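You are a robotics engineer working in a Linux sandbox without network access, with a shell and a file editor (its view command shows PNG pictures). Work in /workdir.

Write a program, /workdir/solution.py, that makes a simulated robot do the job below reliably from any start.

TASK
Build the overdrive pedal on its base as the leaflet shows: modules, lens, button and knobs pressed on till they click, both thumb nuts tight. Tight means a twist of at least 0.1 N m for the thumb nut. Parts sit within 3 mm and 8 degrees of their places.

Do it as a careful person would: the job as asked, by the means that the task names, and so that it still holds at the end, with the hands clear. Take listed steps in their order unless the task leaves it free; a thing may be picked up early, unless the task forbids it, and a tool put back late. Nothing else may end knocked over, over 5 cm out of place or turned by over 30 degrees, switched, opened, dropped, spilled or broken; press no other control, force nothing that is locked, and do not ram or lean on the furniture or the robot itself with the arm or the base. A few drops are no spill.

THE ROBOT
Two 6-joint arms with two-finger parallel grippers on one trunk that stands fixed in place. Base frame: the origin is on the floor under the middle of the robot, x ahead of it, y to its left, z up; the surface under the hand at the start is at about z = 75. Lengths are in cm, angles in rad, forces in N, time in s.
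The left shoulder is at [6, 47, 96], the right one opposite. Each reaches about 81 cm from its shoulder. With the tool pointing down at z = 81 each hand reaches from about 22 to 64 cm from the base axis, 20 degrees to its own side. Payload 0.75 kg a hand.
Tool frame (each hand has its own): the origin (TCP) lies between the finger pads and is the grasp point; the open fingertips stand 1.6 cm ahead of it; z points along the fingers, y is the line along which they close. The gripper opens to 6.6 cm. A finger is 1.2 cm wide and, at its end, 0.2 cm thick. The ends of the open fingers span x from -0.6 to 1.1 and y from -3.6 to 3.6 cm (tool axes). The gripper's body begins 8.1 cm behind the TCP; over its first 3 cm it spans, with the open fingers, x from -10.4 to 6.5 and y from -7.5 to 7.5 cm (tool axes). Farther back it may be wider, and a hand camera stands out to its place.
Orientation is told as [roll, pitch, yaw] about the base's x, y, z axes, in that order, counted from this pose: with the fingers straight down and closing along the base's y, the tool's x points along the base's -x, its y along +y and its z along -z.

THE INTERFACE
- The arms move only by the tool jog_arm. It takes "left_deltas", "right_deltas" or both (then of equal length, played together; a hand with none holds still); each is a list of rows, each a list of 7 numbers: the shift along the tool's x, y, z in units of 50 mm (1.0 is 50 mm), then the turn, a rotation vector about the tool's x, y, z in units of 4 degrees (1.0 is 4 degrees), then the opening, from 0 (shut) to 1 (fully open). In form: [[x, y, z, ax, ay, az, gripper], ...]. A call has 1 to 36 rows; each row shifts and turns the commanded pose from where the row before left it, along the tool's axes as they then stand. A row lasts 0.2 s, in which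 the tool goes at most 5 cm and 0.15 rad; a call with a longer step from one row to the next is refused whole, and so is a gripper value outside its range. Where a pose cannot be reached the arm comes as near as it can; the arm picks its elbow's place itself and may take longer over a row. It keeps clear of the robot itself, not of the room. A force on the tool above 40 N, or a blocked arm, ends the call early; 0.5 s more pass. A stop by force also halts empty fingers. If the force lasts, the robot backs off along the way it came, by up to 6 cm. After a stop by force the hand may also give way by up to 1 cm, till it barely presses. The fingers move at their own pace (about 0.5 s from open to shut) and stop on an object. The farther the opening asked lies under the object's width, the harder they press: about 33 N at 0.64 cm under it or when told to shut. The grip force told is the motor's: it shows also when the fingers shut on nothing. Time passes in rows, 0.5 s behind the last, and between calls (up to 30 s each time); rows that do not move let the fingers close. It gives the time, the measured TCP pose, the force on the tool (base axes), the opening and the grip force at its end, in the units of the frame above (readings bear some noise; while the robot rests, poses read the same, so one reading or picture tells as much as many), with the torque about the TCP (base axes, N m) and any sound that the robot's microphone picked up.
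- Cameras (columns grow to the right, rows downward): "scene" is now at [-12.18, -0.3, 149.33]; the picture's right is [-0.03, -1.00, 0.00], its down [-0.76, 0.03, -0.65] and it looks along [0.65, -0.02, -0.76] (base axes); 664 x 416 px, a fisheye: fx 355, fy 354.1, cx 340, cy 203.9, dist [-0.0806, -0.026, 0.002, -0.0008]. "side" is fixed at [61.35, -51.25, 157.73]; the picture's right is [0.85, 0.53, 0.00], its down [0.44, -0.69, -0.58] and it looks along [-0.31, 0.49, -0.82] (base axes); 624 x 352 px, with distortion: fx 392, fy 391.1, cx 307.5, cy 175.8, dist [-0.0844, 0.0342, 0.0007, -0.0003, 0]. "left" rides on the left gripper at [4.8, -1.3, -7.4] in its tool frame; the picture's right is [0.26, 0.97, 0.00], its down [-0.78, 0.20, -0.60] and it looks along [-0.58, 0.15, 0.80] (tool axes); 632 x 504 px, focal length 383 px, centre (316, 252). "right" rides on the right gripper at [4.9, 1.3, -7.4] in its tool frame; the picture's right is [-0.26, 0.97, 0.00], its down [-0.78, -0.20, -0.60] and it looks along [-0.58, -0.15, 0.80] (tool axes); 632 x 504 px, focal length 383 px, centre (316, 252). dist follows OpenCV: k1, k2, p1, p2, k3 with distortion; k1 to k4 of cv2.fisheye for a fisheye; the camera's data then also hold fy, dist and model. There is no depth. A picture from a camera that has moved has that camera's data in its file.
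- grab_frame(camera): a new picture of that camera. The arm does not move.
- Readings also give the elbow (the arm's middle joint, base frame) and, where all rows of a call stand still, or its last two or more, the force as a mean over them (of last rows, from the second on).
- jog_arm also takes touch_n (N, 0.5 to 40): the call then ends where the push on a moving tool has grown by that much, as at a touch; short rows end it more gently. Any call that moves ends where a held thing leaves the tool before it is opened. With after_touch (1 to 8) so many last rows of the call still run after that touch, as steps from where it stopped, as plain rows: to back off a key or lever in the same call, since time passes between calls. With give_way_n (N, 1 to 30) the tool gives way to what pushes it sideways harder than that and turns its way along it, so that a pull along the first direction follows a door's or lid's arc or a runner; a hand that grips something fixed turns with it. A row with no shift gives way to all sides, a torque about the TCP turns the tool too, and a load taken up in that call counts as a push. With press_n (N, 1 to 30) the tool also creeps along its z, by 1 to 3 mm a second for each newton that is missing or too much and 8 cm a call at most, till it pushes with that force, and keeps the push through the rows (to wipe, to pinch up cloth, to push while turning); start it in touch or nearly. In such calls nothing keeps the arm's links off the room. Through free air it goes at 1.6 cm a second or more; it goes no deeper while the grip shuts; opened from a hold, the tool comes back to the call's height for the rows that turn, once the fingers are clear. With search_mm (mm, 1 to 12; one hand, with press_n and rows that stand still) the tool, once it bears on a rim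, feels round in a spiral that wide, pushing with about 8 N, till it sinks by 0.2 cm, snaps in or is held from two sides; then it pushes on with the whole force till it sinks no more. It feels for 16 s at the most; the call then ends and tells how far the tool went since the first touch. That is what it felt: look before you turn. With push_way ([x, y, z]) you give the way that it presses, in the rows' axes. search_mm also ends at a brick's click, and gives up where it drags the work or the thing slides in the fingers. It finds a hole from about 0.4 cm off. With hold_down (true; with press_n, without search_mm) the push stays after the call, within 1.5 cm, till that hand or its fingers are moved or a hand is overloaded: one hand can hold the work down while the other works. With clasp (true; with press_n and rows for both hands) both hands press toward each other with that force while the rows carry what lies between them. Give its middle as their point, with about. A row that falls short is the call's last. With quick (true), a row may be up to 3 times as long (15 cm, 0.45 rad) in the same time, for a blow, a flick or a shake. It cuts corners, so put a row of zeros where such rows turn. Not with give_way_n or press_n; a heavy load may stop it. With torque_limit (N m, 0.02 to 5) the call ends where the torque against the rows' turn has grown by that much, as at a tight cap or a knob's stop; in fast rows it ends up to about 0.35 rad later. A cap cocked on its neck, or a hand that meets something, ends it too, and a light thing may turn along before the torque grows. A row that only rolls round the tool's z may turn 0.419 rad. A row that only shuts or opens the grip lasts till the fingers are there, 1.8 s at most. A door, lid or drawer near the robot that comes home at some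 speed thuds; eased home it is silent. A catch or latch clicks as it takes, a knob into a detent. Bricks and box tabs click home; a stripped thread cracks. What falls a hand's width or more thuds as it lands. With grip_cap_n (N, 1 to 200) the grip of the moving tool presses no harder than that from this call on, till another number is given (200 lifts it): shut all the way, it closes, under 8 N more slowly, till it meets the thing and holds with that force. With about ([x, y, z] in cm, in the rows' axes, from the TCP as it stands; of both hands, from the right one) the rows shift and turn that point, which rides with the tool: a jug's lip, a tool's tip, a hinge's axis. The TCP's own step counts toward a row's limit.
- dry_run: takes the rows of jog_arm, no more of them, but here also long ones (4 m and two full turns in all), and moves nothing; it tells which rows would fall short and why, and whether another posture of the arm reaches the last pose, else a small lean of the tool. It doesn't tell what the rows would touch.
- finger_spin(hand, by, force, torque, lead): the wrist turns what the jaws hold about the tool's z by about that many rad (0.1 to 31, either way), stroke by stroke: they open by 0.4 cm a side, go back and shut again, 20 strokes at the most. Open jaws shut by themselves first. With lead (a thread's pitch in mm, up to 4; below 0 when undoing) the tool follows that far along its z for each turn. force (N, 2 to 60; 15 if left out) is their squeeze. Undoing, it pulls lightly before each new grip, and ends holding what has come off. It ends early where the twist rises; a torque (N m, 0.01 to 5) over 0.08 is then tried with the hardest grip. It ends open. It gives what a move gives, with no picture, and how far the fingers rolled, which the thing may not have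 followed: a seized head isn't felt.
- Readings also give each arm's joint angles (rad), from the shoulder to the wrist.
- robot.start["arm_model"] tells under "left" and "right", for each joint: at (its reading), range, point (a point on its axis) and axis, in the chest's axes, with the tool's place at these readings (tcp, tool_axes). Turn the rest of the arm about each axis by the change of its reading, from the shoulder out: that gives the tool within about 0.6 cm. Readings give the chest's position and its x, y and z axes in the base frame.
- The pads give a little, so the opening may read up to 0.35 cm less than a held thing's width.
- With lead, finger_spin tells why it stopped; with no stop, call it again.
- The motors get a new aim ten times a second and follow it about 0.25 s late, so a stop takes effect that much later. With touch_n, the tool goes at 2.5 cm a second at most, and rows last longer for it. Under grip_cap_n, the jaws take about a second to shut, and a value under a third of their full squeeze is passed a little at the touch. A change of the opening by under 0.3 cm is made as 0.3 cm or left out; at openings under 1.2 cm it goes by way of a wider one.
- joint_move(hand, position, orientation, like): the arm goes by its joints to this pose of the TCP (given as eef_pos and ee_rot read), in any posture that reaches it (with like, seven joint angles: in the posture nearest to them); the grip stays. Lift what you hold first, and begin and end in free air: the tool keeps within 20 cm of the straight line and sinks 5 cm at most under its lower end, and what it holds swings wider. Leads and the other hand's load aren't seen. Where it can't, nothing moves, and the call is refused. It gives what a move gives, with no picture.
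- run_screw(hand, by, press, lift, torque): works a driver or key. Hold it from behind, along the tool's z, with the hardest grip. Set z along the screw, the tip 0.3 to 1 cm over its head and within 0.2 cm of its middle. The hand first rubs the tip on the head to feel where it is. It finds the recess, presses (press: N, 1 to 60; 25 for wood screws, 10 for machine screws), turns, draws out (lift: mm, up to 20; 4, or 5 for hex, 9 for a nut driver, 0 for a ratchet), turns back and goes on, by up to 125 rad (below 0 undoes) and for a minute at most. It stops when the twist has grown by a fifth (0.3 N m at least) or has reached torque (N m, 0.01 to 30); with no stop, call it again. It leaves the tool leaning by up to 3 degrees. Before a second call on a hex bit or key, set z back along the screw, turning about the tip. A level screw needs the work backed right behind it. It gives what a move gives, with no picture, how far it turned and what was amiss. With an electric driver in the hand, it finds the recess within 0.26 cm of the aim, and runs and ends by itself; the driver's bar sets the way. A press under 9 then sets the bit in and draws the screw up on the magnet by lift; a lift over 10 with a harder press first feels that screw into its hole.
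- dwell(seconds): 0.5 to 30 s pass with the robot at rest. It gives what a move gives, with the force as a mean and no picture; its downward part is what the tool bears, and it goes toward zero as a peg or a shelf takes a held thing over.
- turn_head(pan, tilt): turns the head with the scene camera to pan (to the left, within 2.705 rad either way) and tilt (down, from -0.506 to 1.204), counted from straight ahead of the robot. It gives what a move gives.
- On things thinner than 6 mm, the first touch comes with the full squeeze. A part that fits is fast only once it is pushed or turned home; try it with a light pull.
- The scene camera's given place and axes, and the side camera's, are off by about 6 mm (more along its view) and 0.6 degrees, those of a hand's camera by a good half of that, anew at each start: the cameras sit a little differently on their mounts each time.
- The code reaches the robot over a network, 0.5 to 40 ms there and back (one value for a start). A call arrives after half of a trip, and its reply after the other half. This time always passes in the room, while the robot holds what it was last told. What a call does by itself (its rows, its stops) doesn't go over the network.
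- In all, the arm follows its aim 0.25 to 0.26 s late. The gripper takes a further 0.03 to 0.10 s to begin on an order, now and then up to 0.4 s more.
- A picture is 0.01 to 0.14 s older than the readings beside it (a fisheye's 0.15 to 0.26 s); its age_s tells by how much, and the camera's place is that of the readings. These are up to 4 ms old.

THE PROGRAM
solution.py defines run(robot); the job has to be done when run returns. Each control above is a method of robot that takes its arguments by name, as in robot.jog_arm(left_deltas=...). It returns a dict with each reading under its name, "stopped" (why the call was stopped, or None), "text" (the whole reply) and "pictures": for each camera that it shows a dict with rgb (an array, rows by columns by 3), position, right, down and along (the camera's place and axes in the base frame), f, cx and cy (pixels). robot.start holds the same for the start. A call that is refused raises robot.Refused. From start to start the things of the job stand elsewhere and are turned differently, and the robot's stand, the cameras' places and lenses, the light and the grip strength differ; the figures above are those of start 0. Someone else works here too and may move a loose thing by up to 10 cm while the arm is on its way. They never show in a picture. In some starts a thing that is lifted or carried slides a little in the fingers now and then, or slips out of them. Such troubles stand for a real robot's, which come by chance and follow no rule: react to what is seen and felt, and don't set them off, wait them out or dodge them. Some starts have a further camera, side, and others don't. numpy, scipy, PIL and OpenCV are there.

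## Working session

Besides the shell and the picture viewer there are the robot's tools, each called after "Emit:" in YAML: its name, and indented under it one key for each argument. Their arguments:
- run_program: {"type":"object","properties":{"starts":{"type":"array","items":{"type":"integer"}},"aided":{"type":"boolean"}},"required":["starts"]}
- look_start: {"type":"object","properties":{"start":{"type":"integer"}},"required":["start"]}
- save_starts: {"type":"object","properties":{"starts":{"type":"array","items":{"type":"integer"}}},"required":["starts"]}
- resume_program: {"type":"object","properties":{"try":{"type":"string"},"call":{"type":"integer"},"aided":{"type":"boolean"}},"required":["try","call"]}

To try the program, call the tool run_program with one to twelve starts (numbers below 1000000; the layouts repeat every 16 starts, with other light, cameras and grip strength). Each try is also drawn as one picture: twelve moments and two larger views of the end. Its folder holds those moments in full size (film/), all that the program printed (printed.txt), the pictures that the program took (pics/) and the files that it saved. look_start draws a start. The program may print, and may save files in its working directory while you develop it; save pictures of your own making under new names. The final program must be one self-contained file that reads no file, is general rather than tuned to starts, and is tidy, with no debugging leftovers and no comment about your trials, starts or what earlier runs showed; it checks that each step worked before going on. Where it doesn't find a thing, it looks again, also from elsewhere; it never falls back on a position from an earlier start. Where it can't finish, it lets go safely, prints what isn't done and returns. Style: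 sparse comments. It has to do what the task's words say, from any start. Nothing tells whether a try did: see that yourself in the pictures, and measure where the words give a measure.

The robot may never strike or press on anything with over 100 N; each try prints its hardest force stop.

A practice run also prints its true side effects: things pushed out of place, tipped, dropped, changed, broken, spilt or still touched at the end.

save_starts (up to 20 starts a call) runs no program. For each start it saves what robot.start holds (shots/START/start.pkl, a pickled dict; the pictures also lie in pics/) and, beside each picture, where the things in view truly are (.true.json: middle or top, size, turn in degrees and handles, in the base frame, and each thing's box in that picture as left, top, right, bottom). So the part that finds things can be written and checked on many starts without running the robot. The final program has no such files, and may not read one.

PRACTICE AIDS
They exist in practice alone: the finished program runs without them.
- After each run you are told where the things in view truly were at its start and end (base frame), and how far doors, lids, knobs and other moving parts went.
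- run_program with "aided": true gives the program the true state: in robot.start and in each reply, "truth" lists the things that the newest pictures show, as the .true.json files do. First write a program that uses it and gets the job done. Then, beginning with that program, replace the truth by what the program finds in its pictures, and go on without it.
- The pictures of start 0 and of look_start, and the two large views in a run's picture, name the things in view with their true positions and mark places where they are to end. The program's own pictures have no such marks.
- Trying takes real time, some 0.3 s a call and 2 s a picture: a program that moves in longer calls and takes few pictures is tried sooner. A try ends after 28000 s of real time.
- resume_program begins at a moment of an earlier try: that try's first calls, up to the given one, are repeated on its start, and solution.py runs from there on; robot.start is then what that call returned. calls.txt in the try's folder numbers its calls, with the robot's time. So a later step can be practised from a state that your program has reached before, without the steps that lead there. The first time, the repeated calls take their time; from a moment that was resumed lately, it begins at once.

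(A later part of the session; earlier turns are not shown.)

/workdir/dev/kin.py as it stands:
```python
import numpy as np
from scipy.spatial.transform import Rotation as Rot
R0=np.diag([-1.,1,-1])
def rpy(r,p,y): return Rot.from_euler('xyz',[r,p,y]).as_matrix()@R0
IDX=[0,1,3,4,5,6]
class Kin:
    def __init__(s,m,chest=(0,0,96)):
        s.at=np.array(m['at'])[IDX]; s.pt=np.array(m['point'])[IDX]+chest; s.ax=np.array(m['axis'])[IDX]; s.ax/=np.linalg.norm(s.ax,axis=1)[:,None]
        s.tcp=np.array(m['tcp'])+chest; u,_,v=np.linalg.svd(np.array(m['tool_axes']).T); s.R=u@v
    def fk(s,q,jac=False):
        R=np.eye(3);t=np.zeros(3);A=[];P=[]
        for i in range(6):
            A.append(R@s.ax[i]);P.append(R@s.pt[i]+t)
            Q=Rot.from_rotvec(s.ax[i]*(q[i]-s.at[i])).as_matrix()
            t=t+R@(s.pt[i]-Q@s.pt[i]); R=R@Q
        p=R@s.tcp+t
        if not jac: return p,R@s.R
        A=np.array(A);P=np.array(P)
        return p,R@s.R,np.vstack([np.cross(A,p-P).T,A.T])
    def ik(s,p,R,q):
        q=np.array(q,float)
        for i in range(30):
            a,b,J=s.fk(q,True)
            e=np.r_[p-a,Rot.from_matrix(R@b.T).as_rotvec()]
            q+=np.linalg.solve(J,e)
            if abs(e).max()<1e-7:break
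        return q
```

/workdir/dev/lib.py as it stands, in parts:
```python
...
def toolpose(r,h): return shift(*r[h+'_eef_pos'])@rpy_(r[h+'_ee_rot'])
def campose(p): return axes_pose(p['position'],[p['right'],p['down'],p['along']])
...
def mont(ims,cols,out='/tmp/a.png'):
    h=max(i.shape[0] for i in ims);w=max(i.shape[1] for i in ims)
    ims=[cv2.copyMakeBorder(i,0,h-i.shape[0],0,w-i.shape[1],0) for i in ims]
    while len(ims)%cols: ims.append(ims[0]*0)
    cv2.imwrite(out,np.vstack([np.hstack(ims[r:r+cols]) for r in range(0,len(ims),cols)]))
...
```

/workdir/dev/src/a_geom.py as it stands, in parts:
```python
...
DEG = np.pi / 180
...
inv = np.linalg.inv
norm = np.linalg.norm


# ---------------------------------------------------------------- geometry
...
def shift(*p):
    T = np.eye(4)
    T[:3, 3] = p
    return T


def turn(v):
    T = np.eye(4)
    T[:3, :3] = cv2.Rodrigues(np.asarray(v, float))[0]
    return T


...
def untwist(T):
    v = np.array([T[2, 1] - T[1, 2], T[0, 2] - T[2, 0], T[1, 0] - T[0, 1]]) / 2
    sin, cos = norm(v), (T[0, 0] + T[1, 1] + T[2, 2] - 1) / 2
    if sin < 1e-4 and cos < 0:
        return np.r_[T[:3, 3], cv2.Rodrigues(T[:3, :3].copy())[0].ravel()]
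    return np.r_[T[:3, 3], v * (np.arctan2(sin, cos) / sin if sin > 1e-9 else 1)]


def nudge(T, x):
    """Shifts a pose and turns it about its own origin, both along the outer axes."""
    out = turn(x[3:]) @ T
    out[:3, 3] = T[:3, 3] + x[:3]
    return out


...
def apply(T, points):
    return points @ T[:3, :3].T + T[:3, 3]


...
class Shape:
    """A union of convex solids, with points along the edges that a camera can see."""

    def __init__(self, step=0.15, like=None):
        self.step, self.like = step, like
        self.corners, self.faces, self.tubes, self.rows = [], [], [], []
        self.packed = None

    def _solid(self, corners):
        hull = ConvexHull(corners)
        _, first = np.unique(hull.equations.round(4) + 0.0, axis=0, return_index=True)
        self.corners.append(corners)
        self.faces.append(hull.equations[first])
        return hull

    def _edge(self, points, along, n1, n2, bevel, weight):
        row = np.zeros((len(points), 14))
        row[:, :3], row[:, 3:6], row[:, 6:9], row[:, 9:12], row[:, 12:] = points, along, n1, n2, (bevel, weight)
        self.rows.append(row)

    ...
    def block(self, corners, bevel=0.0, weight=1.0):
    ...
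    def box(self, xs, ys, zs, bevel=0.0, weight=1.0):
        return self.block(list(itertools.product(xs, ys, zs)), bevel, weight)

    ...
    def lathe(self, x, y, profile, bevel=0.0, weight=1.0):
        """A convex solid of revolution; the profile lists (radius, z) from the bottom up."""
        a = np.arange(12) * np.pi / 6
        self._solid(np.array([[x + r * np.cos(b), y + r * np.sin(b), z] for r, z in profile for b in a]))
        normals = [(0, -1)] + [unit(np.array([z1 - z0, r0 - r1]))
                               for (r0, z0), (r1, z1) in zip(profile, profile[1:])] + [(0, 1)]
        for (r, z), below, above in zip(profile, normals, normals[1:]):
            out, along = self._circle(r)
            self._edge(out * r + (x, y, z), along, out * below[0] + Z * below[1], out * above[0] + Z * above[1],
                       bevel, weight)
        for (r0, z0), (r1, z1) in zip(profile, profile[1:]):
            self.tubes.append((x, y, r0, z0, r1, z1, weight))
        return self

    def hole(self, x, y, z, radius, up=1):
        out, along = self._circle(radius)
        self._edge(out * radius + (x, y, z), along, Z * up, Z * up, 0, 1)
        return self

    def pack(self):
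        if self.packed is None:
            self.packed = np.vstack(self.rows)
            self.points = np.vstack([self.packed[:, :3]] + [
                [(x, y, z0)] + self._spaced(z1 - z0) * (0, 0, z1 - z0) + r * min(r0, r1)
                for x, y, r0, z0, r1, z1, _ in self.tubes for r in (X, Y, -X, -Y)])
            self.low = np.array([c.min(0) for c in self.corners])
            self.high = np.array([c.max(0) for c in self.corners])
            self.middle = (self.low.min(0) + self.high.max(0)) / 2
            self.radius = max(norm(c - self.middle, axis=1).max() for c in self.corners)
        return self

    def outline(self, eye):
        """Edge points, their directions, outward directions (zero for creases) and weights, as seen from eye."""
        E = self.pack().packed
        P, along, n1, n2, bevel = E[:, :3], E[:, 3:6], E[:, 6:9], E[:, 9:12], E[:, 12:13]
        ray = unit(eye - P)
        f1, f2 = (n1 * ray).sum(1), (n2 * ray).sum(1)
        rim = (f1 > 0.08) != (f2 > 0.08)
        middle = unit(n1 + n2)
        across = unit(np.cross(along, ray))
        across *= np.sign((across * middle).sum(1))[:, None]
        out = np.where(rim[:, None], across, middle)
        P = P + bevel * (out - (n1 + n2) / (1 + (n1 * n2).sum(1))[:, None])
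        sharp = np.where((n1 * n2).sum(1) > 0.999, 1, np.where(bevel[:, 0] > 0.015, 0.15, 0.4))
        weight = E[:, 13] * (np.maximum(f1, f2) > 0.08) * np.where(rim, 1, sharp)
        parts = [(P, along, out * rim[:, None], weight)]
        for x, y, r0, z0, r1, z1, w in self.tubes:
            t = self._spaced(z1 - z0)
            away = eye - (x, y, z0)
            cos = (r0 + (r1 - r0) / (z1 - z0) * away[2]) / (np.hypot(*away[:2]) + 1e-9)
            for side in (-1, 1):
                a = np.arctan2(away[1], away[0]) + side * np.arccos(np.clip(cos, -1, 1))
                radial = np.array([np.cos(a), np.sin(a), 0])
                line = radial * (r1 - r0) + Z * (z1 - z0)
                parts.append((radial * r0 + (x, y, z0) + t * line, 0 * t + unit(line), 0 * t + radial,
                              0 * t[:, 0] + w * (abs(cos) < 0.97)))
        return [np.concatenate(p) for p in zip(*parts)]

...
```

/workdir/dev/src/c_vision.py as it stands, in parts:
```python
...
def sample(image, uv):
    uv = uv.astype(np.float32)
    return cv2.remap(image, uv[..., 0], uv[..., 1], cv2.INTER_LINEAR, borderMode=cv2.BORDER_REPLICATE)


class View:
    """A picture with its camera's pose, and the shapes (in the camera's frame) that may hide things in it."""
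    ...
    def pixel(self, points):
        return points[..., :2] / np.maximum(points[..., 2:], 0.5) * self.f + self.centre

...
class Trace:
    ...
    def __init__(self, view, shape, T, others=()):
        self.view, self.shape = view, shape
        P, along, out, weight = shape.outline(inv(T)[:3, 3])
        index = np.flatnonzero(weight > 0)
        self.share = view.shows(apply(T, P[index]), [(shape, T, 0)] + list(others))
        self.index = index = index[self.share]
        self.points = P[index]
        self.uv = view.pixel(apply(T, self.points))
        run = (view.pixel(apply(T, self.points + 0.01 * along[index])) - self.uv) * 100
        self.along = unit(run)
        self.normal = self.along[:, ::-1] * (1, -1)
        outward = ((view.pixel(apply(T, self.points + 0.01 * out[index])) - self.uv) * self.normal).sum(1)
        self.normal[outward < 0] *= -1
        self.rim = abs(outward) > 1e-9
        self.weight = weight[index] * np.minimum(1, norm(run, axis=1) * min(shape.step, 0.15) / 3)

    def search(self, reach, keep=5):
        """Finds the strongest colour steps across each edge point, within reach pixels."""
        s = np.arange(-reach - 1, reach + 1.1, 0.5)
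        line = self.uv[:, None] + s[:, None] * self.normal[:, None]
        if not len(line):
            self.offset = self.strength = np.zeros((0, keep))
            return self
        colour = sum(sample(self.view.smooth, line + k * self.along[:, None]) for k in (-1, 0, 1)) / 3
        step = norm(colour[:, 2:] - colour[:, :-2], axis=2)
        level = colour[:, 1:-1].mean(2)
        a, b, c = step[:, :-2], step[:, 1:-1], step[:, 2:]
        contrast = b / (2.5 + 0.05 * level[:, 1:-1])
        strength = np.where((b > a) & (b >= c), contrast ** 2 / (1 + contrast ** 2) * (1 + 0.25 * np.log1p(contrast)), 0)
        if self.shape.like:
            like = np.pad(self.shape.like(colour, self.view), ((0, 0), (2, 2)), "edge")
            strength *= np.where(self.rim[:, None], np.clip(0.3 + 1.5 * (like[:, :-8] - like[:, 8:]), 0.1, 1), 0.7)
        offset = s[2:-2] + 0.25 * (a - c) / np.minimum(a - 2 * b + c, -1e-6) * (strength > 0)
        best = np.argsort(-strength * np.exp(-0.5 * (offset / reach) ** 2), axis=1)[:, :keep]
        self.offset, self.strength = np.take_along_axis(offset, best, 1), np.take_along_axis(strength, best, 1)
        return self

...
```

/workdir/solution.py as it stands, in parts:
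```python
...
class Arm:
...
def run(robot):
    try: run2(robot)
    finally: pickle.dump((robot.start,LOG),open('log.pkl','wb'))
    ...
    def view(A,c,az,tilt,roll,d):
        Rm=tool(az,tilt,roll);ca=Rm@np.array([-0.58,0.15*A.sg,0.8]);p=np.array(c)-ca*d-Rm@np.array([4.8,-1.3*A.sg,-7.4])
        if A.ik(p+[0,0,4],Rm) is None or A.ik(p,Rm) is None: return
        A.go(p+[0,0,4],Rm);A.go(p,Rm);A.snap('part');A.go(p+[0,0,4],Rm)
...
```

```bash
cd /workdir && cat >> dev/kfit3.py <<'E'
e,F=sets[3];keys=[f'x{j}' for j in range(12)]+['lash5','lr0','g2','g4','g3'];A=np.hstack([F[k] for k in keys]);x=np.linalg.solve(A.T@A+np.eye(A.shape[1]),A.T@e);r=(e-A@x).reshape(-1,6)
J=np.stack([F[f'x{j}'][:,0]/.05 for j in range(6)],-1).reshape(-1,6,6)
for d,ri,Ji in zip(Dt,r,J):
    l=log[d[4]];print(d[4],d[0].round(1),d[1].astype(int),(np.linalg.solve(Ji,ri)*1e3).round(0),(ri*[.7,.7,.7,.17,.17,.17]).round(1),round(norm(untwist(inv(toolpose(l[3],h)@M)@campose(l[4]['pictures'][h]))[:3]),2))
E
python dev/kfit3.py | tail -29
```

```text
36 [ 0.9  0.6  1.2  0.   1.3 -0.2] [ 1  1 -1 -1 -1 -1] [ 0. -6. 11. -3. -5.  6.] [-0.4 -2.2 -0.2 -0.1 -0.1 -0.3] 0.05
37 [0.9 0.4 1.4 0.  1.3 0.2] [ 1 -1  1 -1  1  1] [ 3.  6. -6. -3.  1.  4.] [ 0.4  1.  -1.2 -0.2 -0.1  0. ] 0.03
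38 [ 0.9  0.5  1.5 -0.   0.9 -0.3] [ 1  1  1 -1 -1 -1] [  7.  -4.  12. -16. -14.  12.] [-0.2  0.1 -0.5 -0.1 -0.7  0.1] 0.03
39 [ 0.7  0.5  1.3  0.   1.4 -0.9] [-1  1 -1  1  1 -1] [ 3. -0. -3.  0.  5.  5.] [-0.8  0.7  1.1 -0.   0.1 -0.1] 0.05
40 [ 1.   0.6  1.5 -0.2  0.6  1.6] [ 1  1  1 -1 -1  1] [ -5.   6. -13.  16.  13. -13.] [ 0.9 -0.5 -0.9 -0.1  0.6 -0.2] 0.07
41 [ 0.8  0.6  1.2  0.   1.3 -0.5] [-1  1 -1  1  1 -1] [-0.  3. -9.  2.  7. -3.] [0.1 1.  0.8 0.  0.1 0.1] 0.05
42 [0.9 0.6 1.3 0.  1.3 0.3] [ 1 -1  1 -1 -1  1] [ 1.  2. -1. -7. -1.  3.] [ 1.7 -0.8 -0.4 -0.2 -0.3  0. ] 0.05
43 [ 1.   0.8  0.8 -0.   1.6  0.5] [ 1  1 -1 -1  1  1] [ 3.  1.  3. -5. -4.  8.] [ 0.3 -0.8 -1.3 -0.2 -0.2 -0.3] 0.04
44 [ 1.1  0.8  0.9 -0.1  1.3  1.7] [ 1 -1  1 -1 -1  1] [-1. -4. 10.  4. -6. -7.] [-0.4 -0.1 -1.3  0.   0.1  0.3] 0.06
45 [ 0.7  0.4  1.7  0.   0.8 -0.6] [-1 -1  1  1 -1 -1] [ 3. -4. -3. -6.  9. 12.] [-0.4 -0.6  1.9 -0.2  0.  -0.3] 0.07
46 [ 0.7  0.6  1.3  0.   1.  -0.9] [ 1  1 -1  1  1 -1] [-3. -3.  4.  2.  1.  1.] [ 0.4 -1.9  0.3  0.   0.1 -0.3] 0.08
47 [ 0.7  0.7  0.9  0.   1.5 -1.1] [-1  1 -1 -1  1 -1] [-1.  2. -4.  5. -2.  2.] [ 1.1  2.2  1.1  0.4  0.  -0.2] 0.08
48 [ 0.7  0.6  1.3  0.1  1.  -1.3] [ 1 -1  1  1 -1 -1] [ -3.   8. -25.  -1.  31.  -6.] [ 0.2 -2.   1.1 -0.6  0.6  0.2] 0.05
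49 [ 1.   0.8  1.1 -0.1  0.8  2. ] [ 1  1 -1 -1 -1  1] [-1. -5. 10.  2. -7. -6.] [ 0.1 -0.2  0.3  0.1 -0.1  0.3] 0.07
50 [ 1.1  0.6  1.4 -0.2  0.7  1.4] [ 1 -1  1 -1 -1 -1] [  2.  -1.  12. -14. -18.  10.] [ 0.6  0.4 -1.1  0.2 -0.5  0.1] 0.04
51 [ 1.   0.5  1.5 -0.1  1.   0.9] [-1 -1  1  1  1 -1] [  1.   6.  -0.  -6. -16.   9.] [ 2.7  2.7 -0.9  0.4 -0.5 -0.2] 0.03
52 [0.9 0.4 1.4 0.  1.3 0. ] [-1 -1 -1  1  1 -1] [ 4. -1.  2. -3.  1.  6.] [-1.2 -0.5 -0.4 -0.2 -0.1 -0.1] 0.03
54 [ 0.6  0.5  1.6  0.2  0.5 -1.6] [ 1 -1  1  1 -1  1] [ -4.   5. -11.   5.  11.  -7.] [ 1.1 -0.1 -0.1 -0.   0.3  0.1] 0.08
55 [ 1.   0.5  1.4 -0.2  0.8  2. ] [ 1  1 -1 -1  1  1] [ 1.  1. -1. -2. -1. -1.] [ 0.2  0.7  0.2 -0.1 -0.1  0.2] 0.08
56 [0.9 0.9 0.8 0.  1.4 1.5] [-1  1 -1  1  1 -1] [-2. -6.  5.  6. -5. -5.] [0.1 1.2 1.8 0.5 0.1 0.2] 0.08
57 [ 0.6  0.7  1.2  0.   1.3 -1.1] [-1 -1  1  1 -1 -1] [ -0.   6. -16.   1.  16.   3.] [-0.2  0.2  1.  -0.1  0.3 -0.2] 0.06
58 [ 1.   0.3  1.8 -0.   0.8  0.3] [ 1 -1  1 -1 -1  1] [  8.   2.   4. -18.  -4.  20.] [ 0.1 -1.4 -1.5 -0.4 -0.5 -0.1] 0.03
59 [ 0.7  0.7  1.   0.   1.4 -0.6] [-1  1 -1  1  1 -1] [ 2. -3.  2.  3. -2.  2.] [-1.4  1.9  0.9  0.2  0.   0. ] 0.05
60 [ 0.6  0.5  1.5  0.   0.8 -1. ] [-1 -1  1  1 -1 -1] [  0.   2. -13.   0.  19.  -3.] [-0.8  0.2  1.5 -0.3  0.3  0.2] 0.05
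61 [ 1.   0.5  1.2 -0.   1.4  0.8] [ 1 -1 -1 -1  1  1] [ 4. -1.  8. -5. -8.  8.] [-0.4 -0.3 -1.1 -0.1 -0.3 -0.2] 0.03
62 [ 0.9  0.5  1.2  0.   1.4 -0.2] [-1  1 -1  1  1 -1] [ 4.  4. -6. -2.  4. 10.] [-0.5  0.5 -0.5 -0.2 -0.  -0.3] 0.05
63 [ 1.1  0.6  1.2 -0.1  0.9  2.2] [ 1  1 -1 -1 -1  1] [ 2. -5. 12.  2. -5. -9.] [-1.4 -0.7 -1.1 -0.2 -0.   0.5] 0.1
64 [ 1.1  0.6  1.5 -0.2  0.6  1.6] [-1 -1  1 -1 -1 -1] [ 2. -2.  6. -6. -8.  7.] [-0.   0.3 -0.1  0.2 -0.2 -0. ] 0.06
65 [ 1.   0.8  1.  -0.1  0.8  1.9] [-1  1 -1  1  1  1] [-1. -4.  5.  6. -5. -7.] [-0.4  0.9  0.8  0.2  0.   0.3] 0.09
```

```bash
cd /workdir && cat >> dev/kfit3.py <<'E'
out={i:(p,R) for i,p,R,nn,ng in pickle.load(open(run+'/ba.pkl','rb'))[0] if nn>30};D_=[]
for d,ri in zip(Dt,r):
    if d[4] in out:
        B=shift(*out[d[4]][0]);B[:3,:3]=out[d[4]][1];P=np.array([0,0,d[3],1]);D_.append(np.r_[(d[2]@P-B@P)[:3]*10,gap(B,d[2])[3:]/DEG,ri*[.7,.7,.7,.17,.17,.17]])
D_=np.array(D_);print(len(D_),D_.mean(0),'\n',D_.std(0),[np.corrcoef(D_[:,i],D_[:,i+6])[0,1].round(2) for i in range(6)])
E
python dev/kfit3.py | tail -2
```

```text
27 [ 0.296  0.237  0.041 -0.589  0.012  0.029  0.01   0.027 -0.06  -0.062 -0.051 -0.012] 
 [0.615 0.544 0.663 0.141 0.292 0.175 0.874 1.178 0.979 0.221 0.295 0.228] [np.float64(0.23), np.float64(-0.0), np.float64(0.44), np.float64(0.61), np.float64(0.8), np.float64(0.4)]
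```

```bash
cd /workdir
python - <<'E'
p='dev/src/a_geom.py';s=open(p).read()
s=s.replace('''    def __init__(self, step=0.15, like=None):
        self.step, self.like = step, like
        self.corners, self.faces, self.tubes, self.rows = [], [], [], []
        self.packed = None
''','''    def __init__(self, paint, step=0.12):
        self.step, self.paint = step, PAINTS.index(paint)
        self.corners, self.faces, self.paints, self.tubes, self.rows = [], [], [], [], []
        self.packed = None

    def painted(self, paint):
        self.paint = PAINTS.index(paint)
        return self
''')
s=s.replace("        self.faces.append(hull.equations[first])\n","        self.faces.append(hull.equations[first])\n        self.paints.append(self.paint)\n")
s=s.replace('''        row = np.zeros((len(points), 14))
        row[:, :3], row[:, 3:6], row[:, 6:9], row[:, 9:12], row[:, 12:] = points, along, n1, n2, (bevel, weight)
''','''        row = np.zeros((len(points), 15))
        row[:, :3], row[:, 3:6], row[:, 6:9], row[:, 9:12] = points, along, n1, n2
        row[:, 12:] = bevel, weight, self.paint
''')
s=s.replace("self.tubes.append((x, y, r0, z0, r1, z1, weight))","self.tubes.append((x, y, r0, z0, r1, z1, weight, self.paint))")
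s=s.replace("for x, y, r0, z0, r1, z1, _ in self.tubes","for x, y, r0, z0, r1, z1, _, _ in self.tubes")
s=s.replace("outward directions (zero for creases) and weights, as seen","outward directions (zero for creases), weights and paints, as seen")
s=s.replace("parts = [(P, along, out * rim[:, None], weight)]\n        for x, y, r0, z0, r1, z1, w in","parts = [(P, along, out * rim[:, None], weight, E[:, 14])]\n        for x, y, r0, z0, r1, z1, w, paint in")
s=s.replace("0 * t[:, 0] + w * (abs(cos) < 0.97)))","0 * t[:, 0] + w * (abs(cos) < 0.97), 0 * t[:, 0] + paint))")
s=s.replace("norm = np.linalg.norm\n",'''norm = np.linalg.norm
PAINTS = ["metal", "black", "white", "cream", "chrome", "wood", "brass", "yellow", "orange", "red", "green", "blue", "navy"]
''')
open(p,'w').write(s)
E
cat > dev/src/b_parts.py <<'E'


# ---------------------------------------------------------------- the kit, as the leaflet shows it
# The pedal's frame: origin on the middle of the base plate's top, x toward the foot switch.

MAT = -0.43
TABLE = MAT - 0.9
POSTS, POST_TOP = (-9.5, 9.5), 5.36
POTS = (-6.4, -3.0, 0.4)
SOCKETS = {"red": -4.7, "yellow": -1.3, "blue": 3.2}
SWITCH, LAMP = 6.4, 3.2


def both(a, b):
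    return [(a, b), (-b, -a)]


def base_shape():
    s = Shape("metal", 0.25).box((-11, 11), (-2.9, 2.9), (MAT, 0), 0.1, 0.4)
    for x in POSTS:
        s.lathe(x, 0, [(0.245, 0), (0.245, POST_TOP - 0.1), (0.165, POST_TOP)], weight=1.5)
    s.painted("blue").box((5.41, 7.41), (-1, 1), (0, 0.01), weight=1.5).painted("wood")
    for end, arm in zip(both(11.05, 11.86), both(8.51, 11.05)):
        s.box(end, (-3.76, 3.76), (MAT + 0.04, -0.11), 0.02)
        for ys in both(2.95, 3.76):
            s.box(arm, ys, (MAT + 0.04, -0.11), 0.02)
    s.painted("black")
    for end, arm in zip(both(2.5, 2.8), both(1.22, 2.5)):
        s.box(end, (-1.68, 1.68), (0, 0.53), 0.03)
        for ys in both(1.39, 1.68):
            s.box(arm, ys, (0, 0.53), 0.03)
    return s


def board_shape():
    s = Shape("green", 0.2).box((-10.3, 10.3), (-2.28, 2.28), (0, 0.16), 0.02)
    for x in POSTS:
        s.hole(x, 0, 0.16, 0.28).hole(x, 0, 0, 0.28, -1)
    s.painted("metal")
    for x in POTS:
        s.lathe(x, 0, [(0.8, 0.16), (0.8, 0.94)], 0.04, 0.6).lathe(x, 0, [(0.28, 0.94), (0.28, 3.29), (0.21, 3.37)])
    s.lathe(SWITCH, 0, [(0.57, 1.52), (0.57, 2.99)], 0.05).lathe(SWITCH, 0, [(0.43, 2.99), (0.43, 3.68), (0.36, 3.76)])
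    s.painted("blue").box((SWITCH - 0.9, SWITCH + 0.9), (-0.9, 0.9), (0.16, 1.52), 0.04)
    for paint, x in SOCKETS.items():
        s.painted(paint)
        for xs, ys in zip(both(0.64, 0.84), both(1.05, 1.25)):
            s.box(np.add(xs, x), (-1.25, 1.25), (0.16, 0.48), 0.02).box((x - 0.64, x + 0.64), ys, (0.16, 0.48), 0.02)
    return s


def cover_shape():
    s = Shape("orange", 0.2).box((-11, 11), (-2.9, 2.9), (0, 3.9), 0.02)
    for x, r in [(x, 0.29) for x in POSTS] + [(x, 0.37) for x in POTS] + [(SWITCH, 0.65)]:
        s.hole(x, 0, 3.9, r)
    return s.painted("white").lathe(LAMP, 0, [(0.22, 3.9), (0.22, 4.45)], 0.03)


def spacer_shape(paint, h):
    return Shape(paint).lathe(0, 0, [(0.605, -h / 2), (0.605, h / 2)], 0.03).hole(0, 0, h / 2, 0.28).hole(0, 0, -h / 2, 0.28, -1)


def battery_shape():
    s = Shape("navy").box((-2.4, 2.1), (-1.3, 1.3), (-0.85, 0.85), 0.12).painted("metal")
    return s.box((2.1, 2.4), (0.3, 0.95), (-0.32, 0.32), 0.2, 0.3).box((2.1, 2.4), (-0.95, -0.3), (-0.32, 0.32), 0.2, 0.3)


def finger_shape(side):
    """The tapering end of a finger; its origin is on the tool's z, moved out by half the opening."""
    s = Shape("black", 0.15).block([(x, side * y, z) for xs, ys, z in
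                                    [((0.05, 1.05), (0, 0.16), 1.55), ((-1.19, 1.79), (0.324, 1.727), -2.1)]
                                    for x in xs for y in ys])
    s.rows = [row for row in s.rows if len(row) and row[:, 2].max() > -2]
    return s


BASE = base_shape()
RAILS = Shape("wood").box((-7.4, -6.6), (-2.8, 2.8), (-1, 0), 0.03).box((6.6, 7.4), (-2.8, 2.8), (-1, 0), 0.03)
FINGERS = {side: finger_shape(side) for side in (1, -1)}
KNUCKLES = {side: Shape("black", 0.5).block([(x, side * y, z) for xs, ys, z in [
    ((-1.19, 1.79), (0.32, 1.73), -2.1), ((-2.1, 3.05), (0.55, 3.0), -4.6), ((-2.7, 3.3), (0.62, 3.0), -6.0),
    ((-3.0, 2.3), (0.8, 3.0), -8.1)] for x in xs for y in ys]) for side in (1, -1)}
SHAPES = {
    "board": board_shape(),
    "cover": cover_shape(),
    "battery": battery_shape(),
    "long spacer": spacer_shape("black", 1.87),
    "short spacer": spacer_shape("white", 1.56),
    "nut": Shape("brass").lathe(0, 0, [(0.62, -0.625), (0.62, -0.3)], weight=0.5)
    .lathe(0, 0, [(0.835, -0.3), (0.835, 0.6)], 0.03).hole(0, 0, 0.6, 0.26).hole(0, 0, -0.625, 0.26, -1),
    "lens": Shape("green").lathe(0, 0, [(0.6, -0.54), (0.6, 0.29), (0.41, 0.54)]),
    "button": Shape("chrome").lathe(0, 0, [(1.15, -0.6), (1.15, 0.4), (1.0, 0.6)]),
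    "knob": Shape("cream").lathe(0, 0, [(1.11, -0.87), (1.11, -0.71)], 0.05)
    .lathe(0, 0, [(0.84, -0.71), (0.84, 0.7), (0.73, 0.85)]),
    **{paint + " module": Shape(paint).box((-0.6, 0.6), (-1, 1), (-0.7, 0.7), 0.08) for paint in SOCKETS},
}
E
python - <<'E'
p='/workdir/dev/src/c_vision.py';s=open(p).read()
s=s.replace("P, along, out, weight = shape.outline","P, along, out, weight, paint = shape.outline").replace("        self.points = P[index]\n","        self.points, self.paint = P[index], paint[index].astype(int)\n")
s=s.replace("if self.shape.like:","if 0:")
open(p,'w').write(s)
E
cat >> dev/lib.py <<'E'
def mkview(pic,r,h):
    M=inv(campose(pic))@toolpose(r,h);w=r[h+'_grip_width']
    return View(pic,campose(pic),[(F[s],M@shift(0,s*w/2,0),.35) for s in(1,-1) for F in(FINGERS,KNUCKLES)])
def fill(view,shape,T,lab,val=None):
    for c,p in sorted(zip(shape.corners,shape.paints),key=lambda a:-norm(apply(T,a[0].mean(0)))-100*(np.ptp(a[0][:,0])>15)):
        q=apply(T,c);q=q[q[:,2]>1]
        if len(q)>2: cv2.fillConvexPoly(lab,cv2.convexHull(np.clip(view.pixel(q),-3000,3000).astype(np.int32)),p if val is None else val)
def truthpose(t):
    n=t['name'].split()[-1];n={'spacer':t['name']}.get(n,n);T=shift(*t['centre'])@turn(Z*t['yaw']*DEG)@turn(Y*t['tilt']*DEG)
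    if n in('board','cover'): T[2,3]=t['foot_top_z'][0]
    return n,T
E
cat > /tmp/z.py <<'E'
import sys;sys.path.insert(0,'dev')
from lib import *
poses=pickle.load(open('dev/poses.pkl','rb'));acc={}
for run in('runs/004_start0','runs/004_start2'):
    st,log=pickle.load(open(run+'/log.pkl','rb'));c=[t for t in st['truth'] if 'board' in t['name']][0]['centre'];Tb=shift(c[0]-9.3,c[1],76.32)@turn(-Z*90*DEG);ims=[]
    for r,i,C in poses:
        if r!=run: continue
        h=log[i][0];v=mkview(log[i][4]['pictures'][h],log[i][3],h);v.pose=Tb@C;W=inv(v.pose);lab=np.full((504,632),99,np.uint8)
        fill(v,Shape('metal').box((-8,8),(-8,-4.2),(MAT-.01,MAT)),W@Tb,lab,20);fill(v,Shape('metal').box((12.5,16),(-8,8),(MAT-.01,MAT)),W@Tb,lab,20);fill(v,Shape('metal').box((-8,8),(-16,-11),(-1.4,-1.39)),W@Tb,lab,21)
        fill(v,BASE,W@Tb,lab)
        for t in st['truth']:
            n,T=truthpose(t)
            if n!='module': fill(v,SHAPES[n],W@T,lab,22 if n=='lens' else 23 if n=='long spacer' else None)
        for s,T,_ in v.screens: fill(v,s,T,lab,99)
        lab[cv2.dilate(lab,np.ones((5,5)))!=cv2.erode(lab,np.ones((5,5)))]=99;lab[cv2.dilate((lab==99).astype(np.uint8),np.ones((3,3)))>0]=99
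        lab[:150][lab[:150]<99]+=0
        if (lab==20).sum()<500: continue
        m=np.median(v.smooth[lab==20],0);n=v.smooth/m
        acc.setdefault(('matrgb',run[-1],h),[]).append(m[None])
        for k in np.unique(lab):
            if k<99: a=n[lab==k];acc.setdefault((PAINTS+[0]*7+['mat','table','lens','lsp'])[k],[]).append(a[np.random.randint(len(a),size=min(len(a),200))])
for k,a in acc.items():
    a=np.concatenate(a)
    if 'matrgb' in k: print(k,np.percentile(a[:,1],[5,50,95]),np.percentile(np.log(a[:,[0,2]]/a[:,1:2]),[5,50,95],axis=0).T.ravel());continue
    l=np.log(a+.06);print(f'{k:8s}',np.percentile(l[:,0]-l[:,1],[10,50,90]).round(2),np.percentile(l[:,2]-l[:,1],[10,50,90]).round(2),np.percentile(a.max(1),[10,50,90]).round(2))
E
python /tmp/z.py
```

```text
('matrgb', '0', 'left') [115.523 124.999 137.784] [-0.103 -0.097 -0.094 -0.197 -0.193 -0.189]
metal    [0.14 0.18 0.22] [-0.01  0.04  0.1 ] [1.05 1.31 2.03]
black    [0.13 0.18 0.24] [-0.13 -0.03  0.06] [0.05 0.15 0.36]
cream    [0.17 0.22 0.27] [-0.31 -0.14  0.01] [0.6  1.42 2.73]
chrome   [0.02 0.11 0.19] [-0.06  0.06  0.15] [0.65 1.4  2.95]
wood     [0.23 0.34 0.42] [-0.39 -0.25 -0.17] [1.12 1.72 2.43]
brass    [0.3  0.41 0.52] [-1.32 -0.98 -0.61] [0.36 1.25 2.13]
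yellow   [0.22 0.26 0.34] [-1.08 -0.76 -0.61] [0.88 1.58 2.06]
red      [1.   1.18 1.38] [-0.2  -0.07 -0.02] [0.66 1.28 1.61]
green    [-0.66 -0.49 -0.31] [-0.53 -0.45 -0.33] [0.44 0.78 1.37]
blue     [-0.41 -0.15 -0.02] [0.66 0.8  0.96] [0.46 1.01 1.48]
navy     [-0.07  0.03  0.15] [0.02 0.25 0.53] [0.1  0.48 1.47]
mat      [-0.01  0.    0.02] [-0.07 -0.    0.03] [0.63 1.   1.25]
table    [0.12 0.14 0.18] [0.06 0.08 0.15] [1.72 1.93 3.52]
lens     [-1.16 -0.82 -0.45] [-0.96 -0.7  -0.36] [0.3  0.84 1.99]
white    [0.12 0.16 0.21] [-0.08  0.07  0.12] [0.64 1.84 2.79]
orange   [0.59 0.82 0.99] [-0.88 -0.63 -0.25] [0.65 1.56 2.35]
lsp      [0.07 0.15 0.21] [-0.1  -0.02  0.07] [0.06 0.21 0.44]
('matrgb', '0', 'right') [ 92.911 108.622 130.185] [-0.093 -0.087 -0.079 -0.228 -0.194 -0.184]
('matrgb', '2', 'left') [106.281 114.053 126.385] [-0.168 -0.154 -0.146 -0.132 -0.119 -0.115]
('matrgb', '2', 'right') [ 50.432  74.723 102.373] [-0.15  -0.131 -0.116 -0.278 -0.193 -0.154]
```

```bash
cd /workdir && cat > /tmp/z.py <<'E'
import sys;sys.path.insert(0,'dev')
from lib import *
st,log=pickle.load(open('runs/009_start0/log.pkl','rb'))
def tilted(c,h,a): return apply(shift(*c)@turn(Y*a*DEG),np.array(list(itertools.product(*[(-v,v) for v in h]))))
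H=Shape('black',.3).box((-3.3,2.2),(-7.5,7.5),(-10.5,-8.1)).box((-3,3),(-3.5,3.5),(-17,-10.5)).block(tilted((-8.25,0,-10.46),(2.1,2.2,1.2),25)).block(tilted((5.3,-1.3,-7.9),(1.1,1.1,1),-36))
vs=[]
for i in [0,1,2,3,4,5]:
    l=log[i];v=mkview(l[4]['pictures']['right'],l[3],'right');vs.append((v,toolpose(l[3],'left'),l[3]['left_grip_width']))
print([untwist(inv(v.pose)@T).round(1) for v,T,w in vs][:2])
ims=[]
from scipy.optimize import least_squares
for v,T,w in vs:
    im=cv2.rotate((255*(v.rgb[...,::-1]/255.)**.6).astype(np.uint8),cv2.ROTATE_180)
    ims.append(cv2.resize(im[200:490,130:420],None,fx=2.15,fy=2.15,interpolation=cv2.INTER_CUBIC))
def place(x): return [inv(nudge(v.pose,x[:6]))@nudge(T,x[6:])@shift(0,s*w/2,0) for v,T,w in vs for s in(1,-1)]
best=None;rng=np.random.default_rng(0);sg=np.array([.5]*3+[.03]*3+[.5]*3+[.03]*3)
FINGERS[1].pack()
def sc(x):
    t=0
    for (v,T,w),A,B in zip(vs,place(x)[::2],place(x)[1::2]):
        for s,U in((1,A),(-1,B)):
            for S in(FINGERS,KNUCKLES):
                p=S[s].corners[0];p=p*.8+.2*p.mean(0);t+=np.minimum(sample(v.smooth,v.pixel(apply(U,p))[None]).max(-1),70).sum()
    return t+30*((x/sg)**2).sum()
x=np.zeros(12);b=sc(x)
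for k in range(5000):
    y=x+rng.normal(size=12)*sg*rng.choice([.03,.1,.5]);c=sc(y)
    if c<b:x,b=y,c
F=Fit([(v,FINGERS[s]) for v,T,w in vs for s in(1,-1)],place,sg,(5,3),x);print(F.x,np.round(F.support,1))
for im,(v,T,w) in zip(ims,vs):
    U=inv(nudge(v.pose,F.x[:6]))@nudge(T,F.x[6:])
    for S,A,col in[(H,U,(0,255,255))]+[(K[s],U@shift(0,s*w/2,0),(0,255,0)) for s in(1,-1) for K in(FINGERS,KNUCKLES)]:
        for c in S.corners: cv2.polylines(im,[cv2.convexHull(((np.array([631,503])-v.pixel(apply(A,c))-[130,200])*2.15).astype(np.int32))],True,col,1)
mont(ims,3)
E
python /tmp/z.py
```

```text
[array([  4.3, -12.8,  35.7,   0.2,  -2. ,   1.8]), array([  4.4, -13.5,  35.8,   0.9,  -1.6,   1.2])]
[-0.1    0.546  0.192  0.006 -0.011  0.022  0.1   -0.546 -0.192  0.033 -0.02   0.009] [0.3 0.5 0.3 0.5 0.4 0.2 0.4 0.4 0.4 0.5 0.4 0.1]
```

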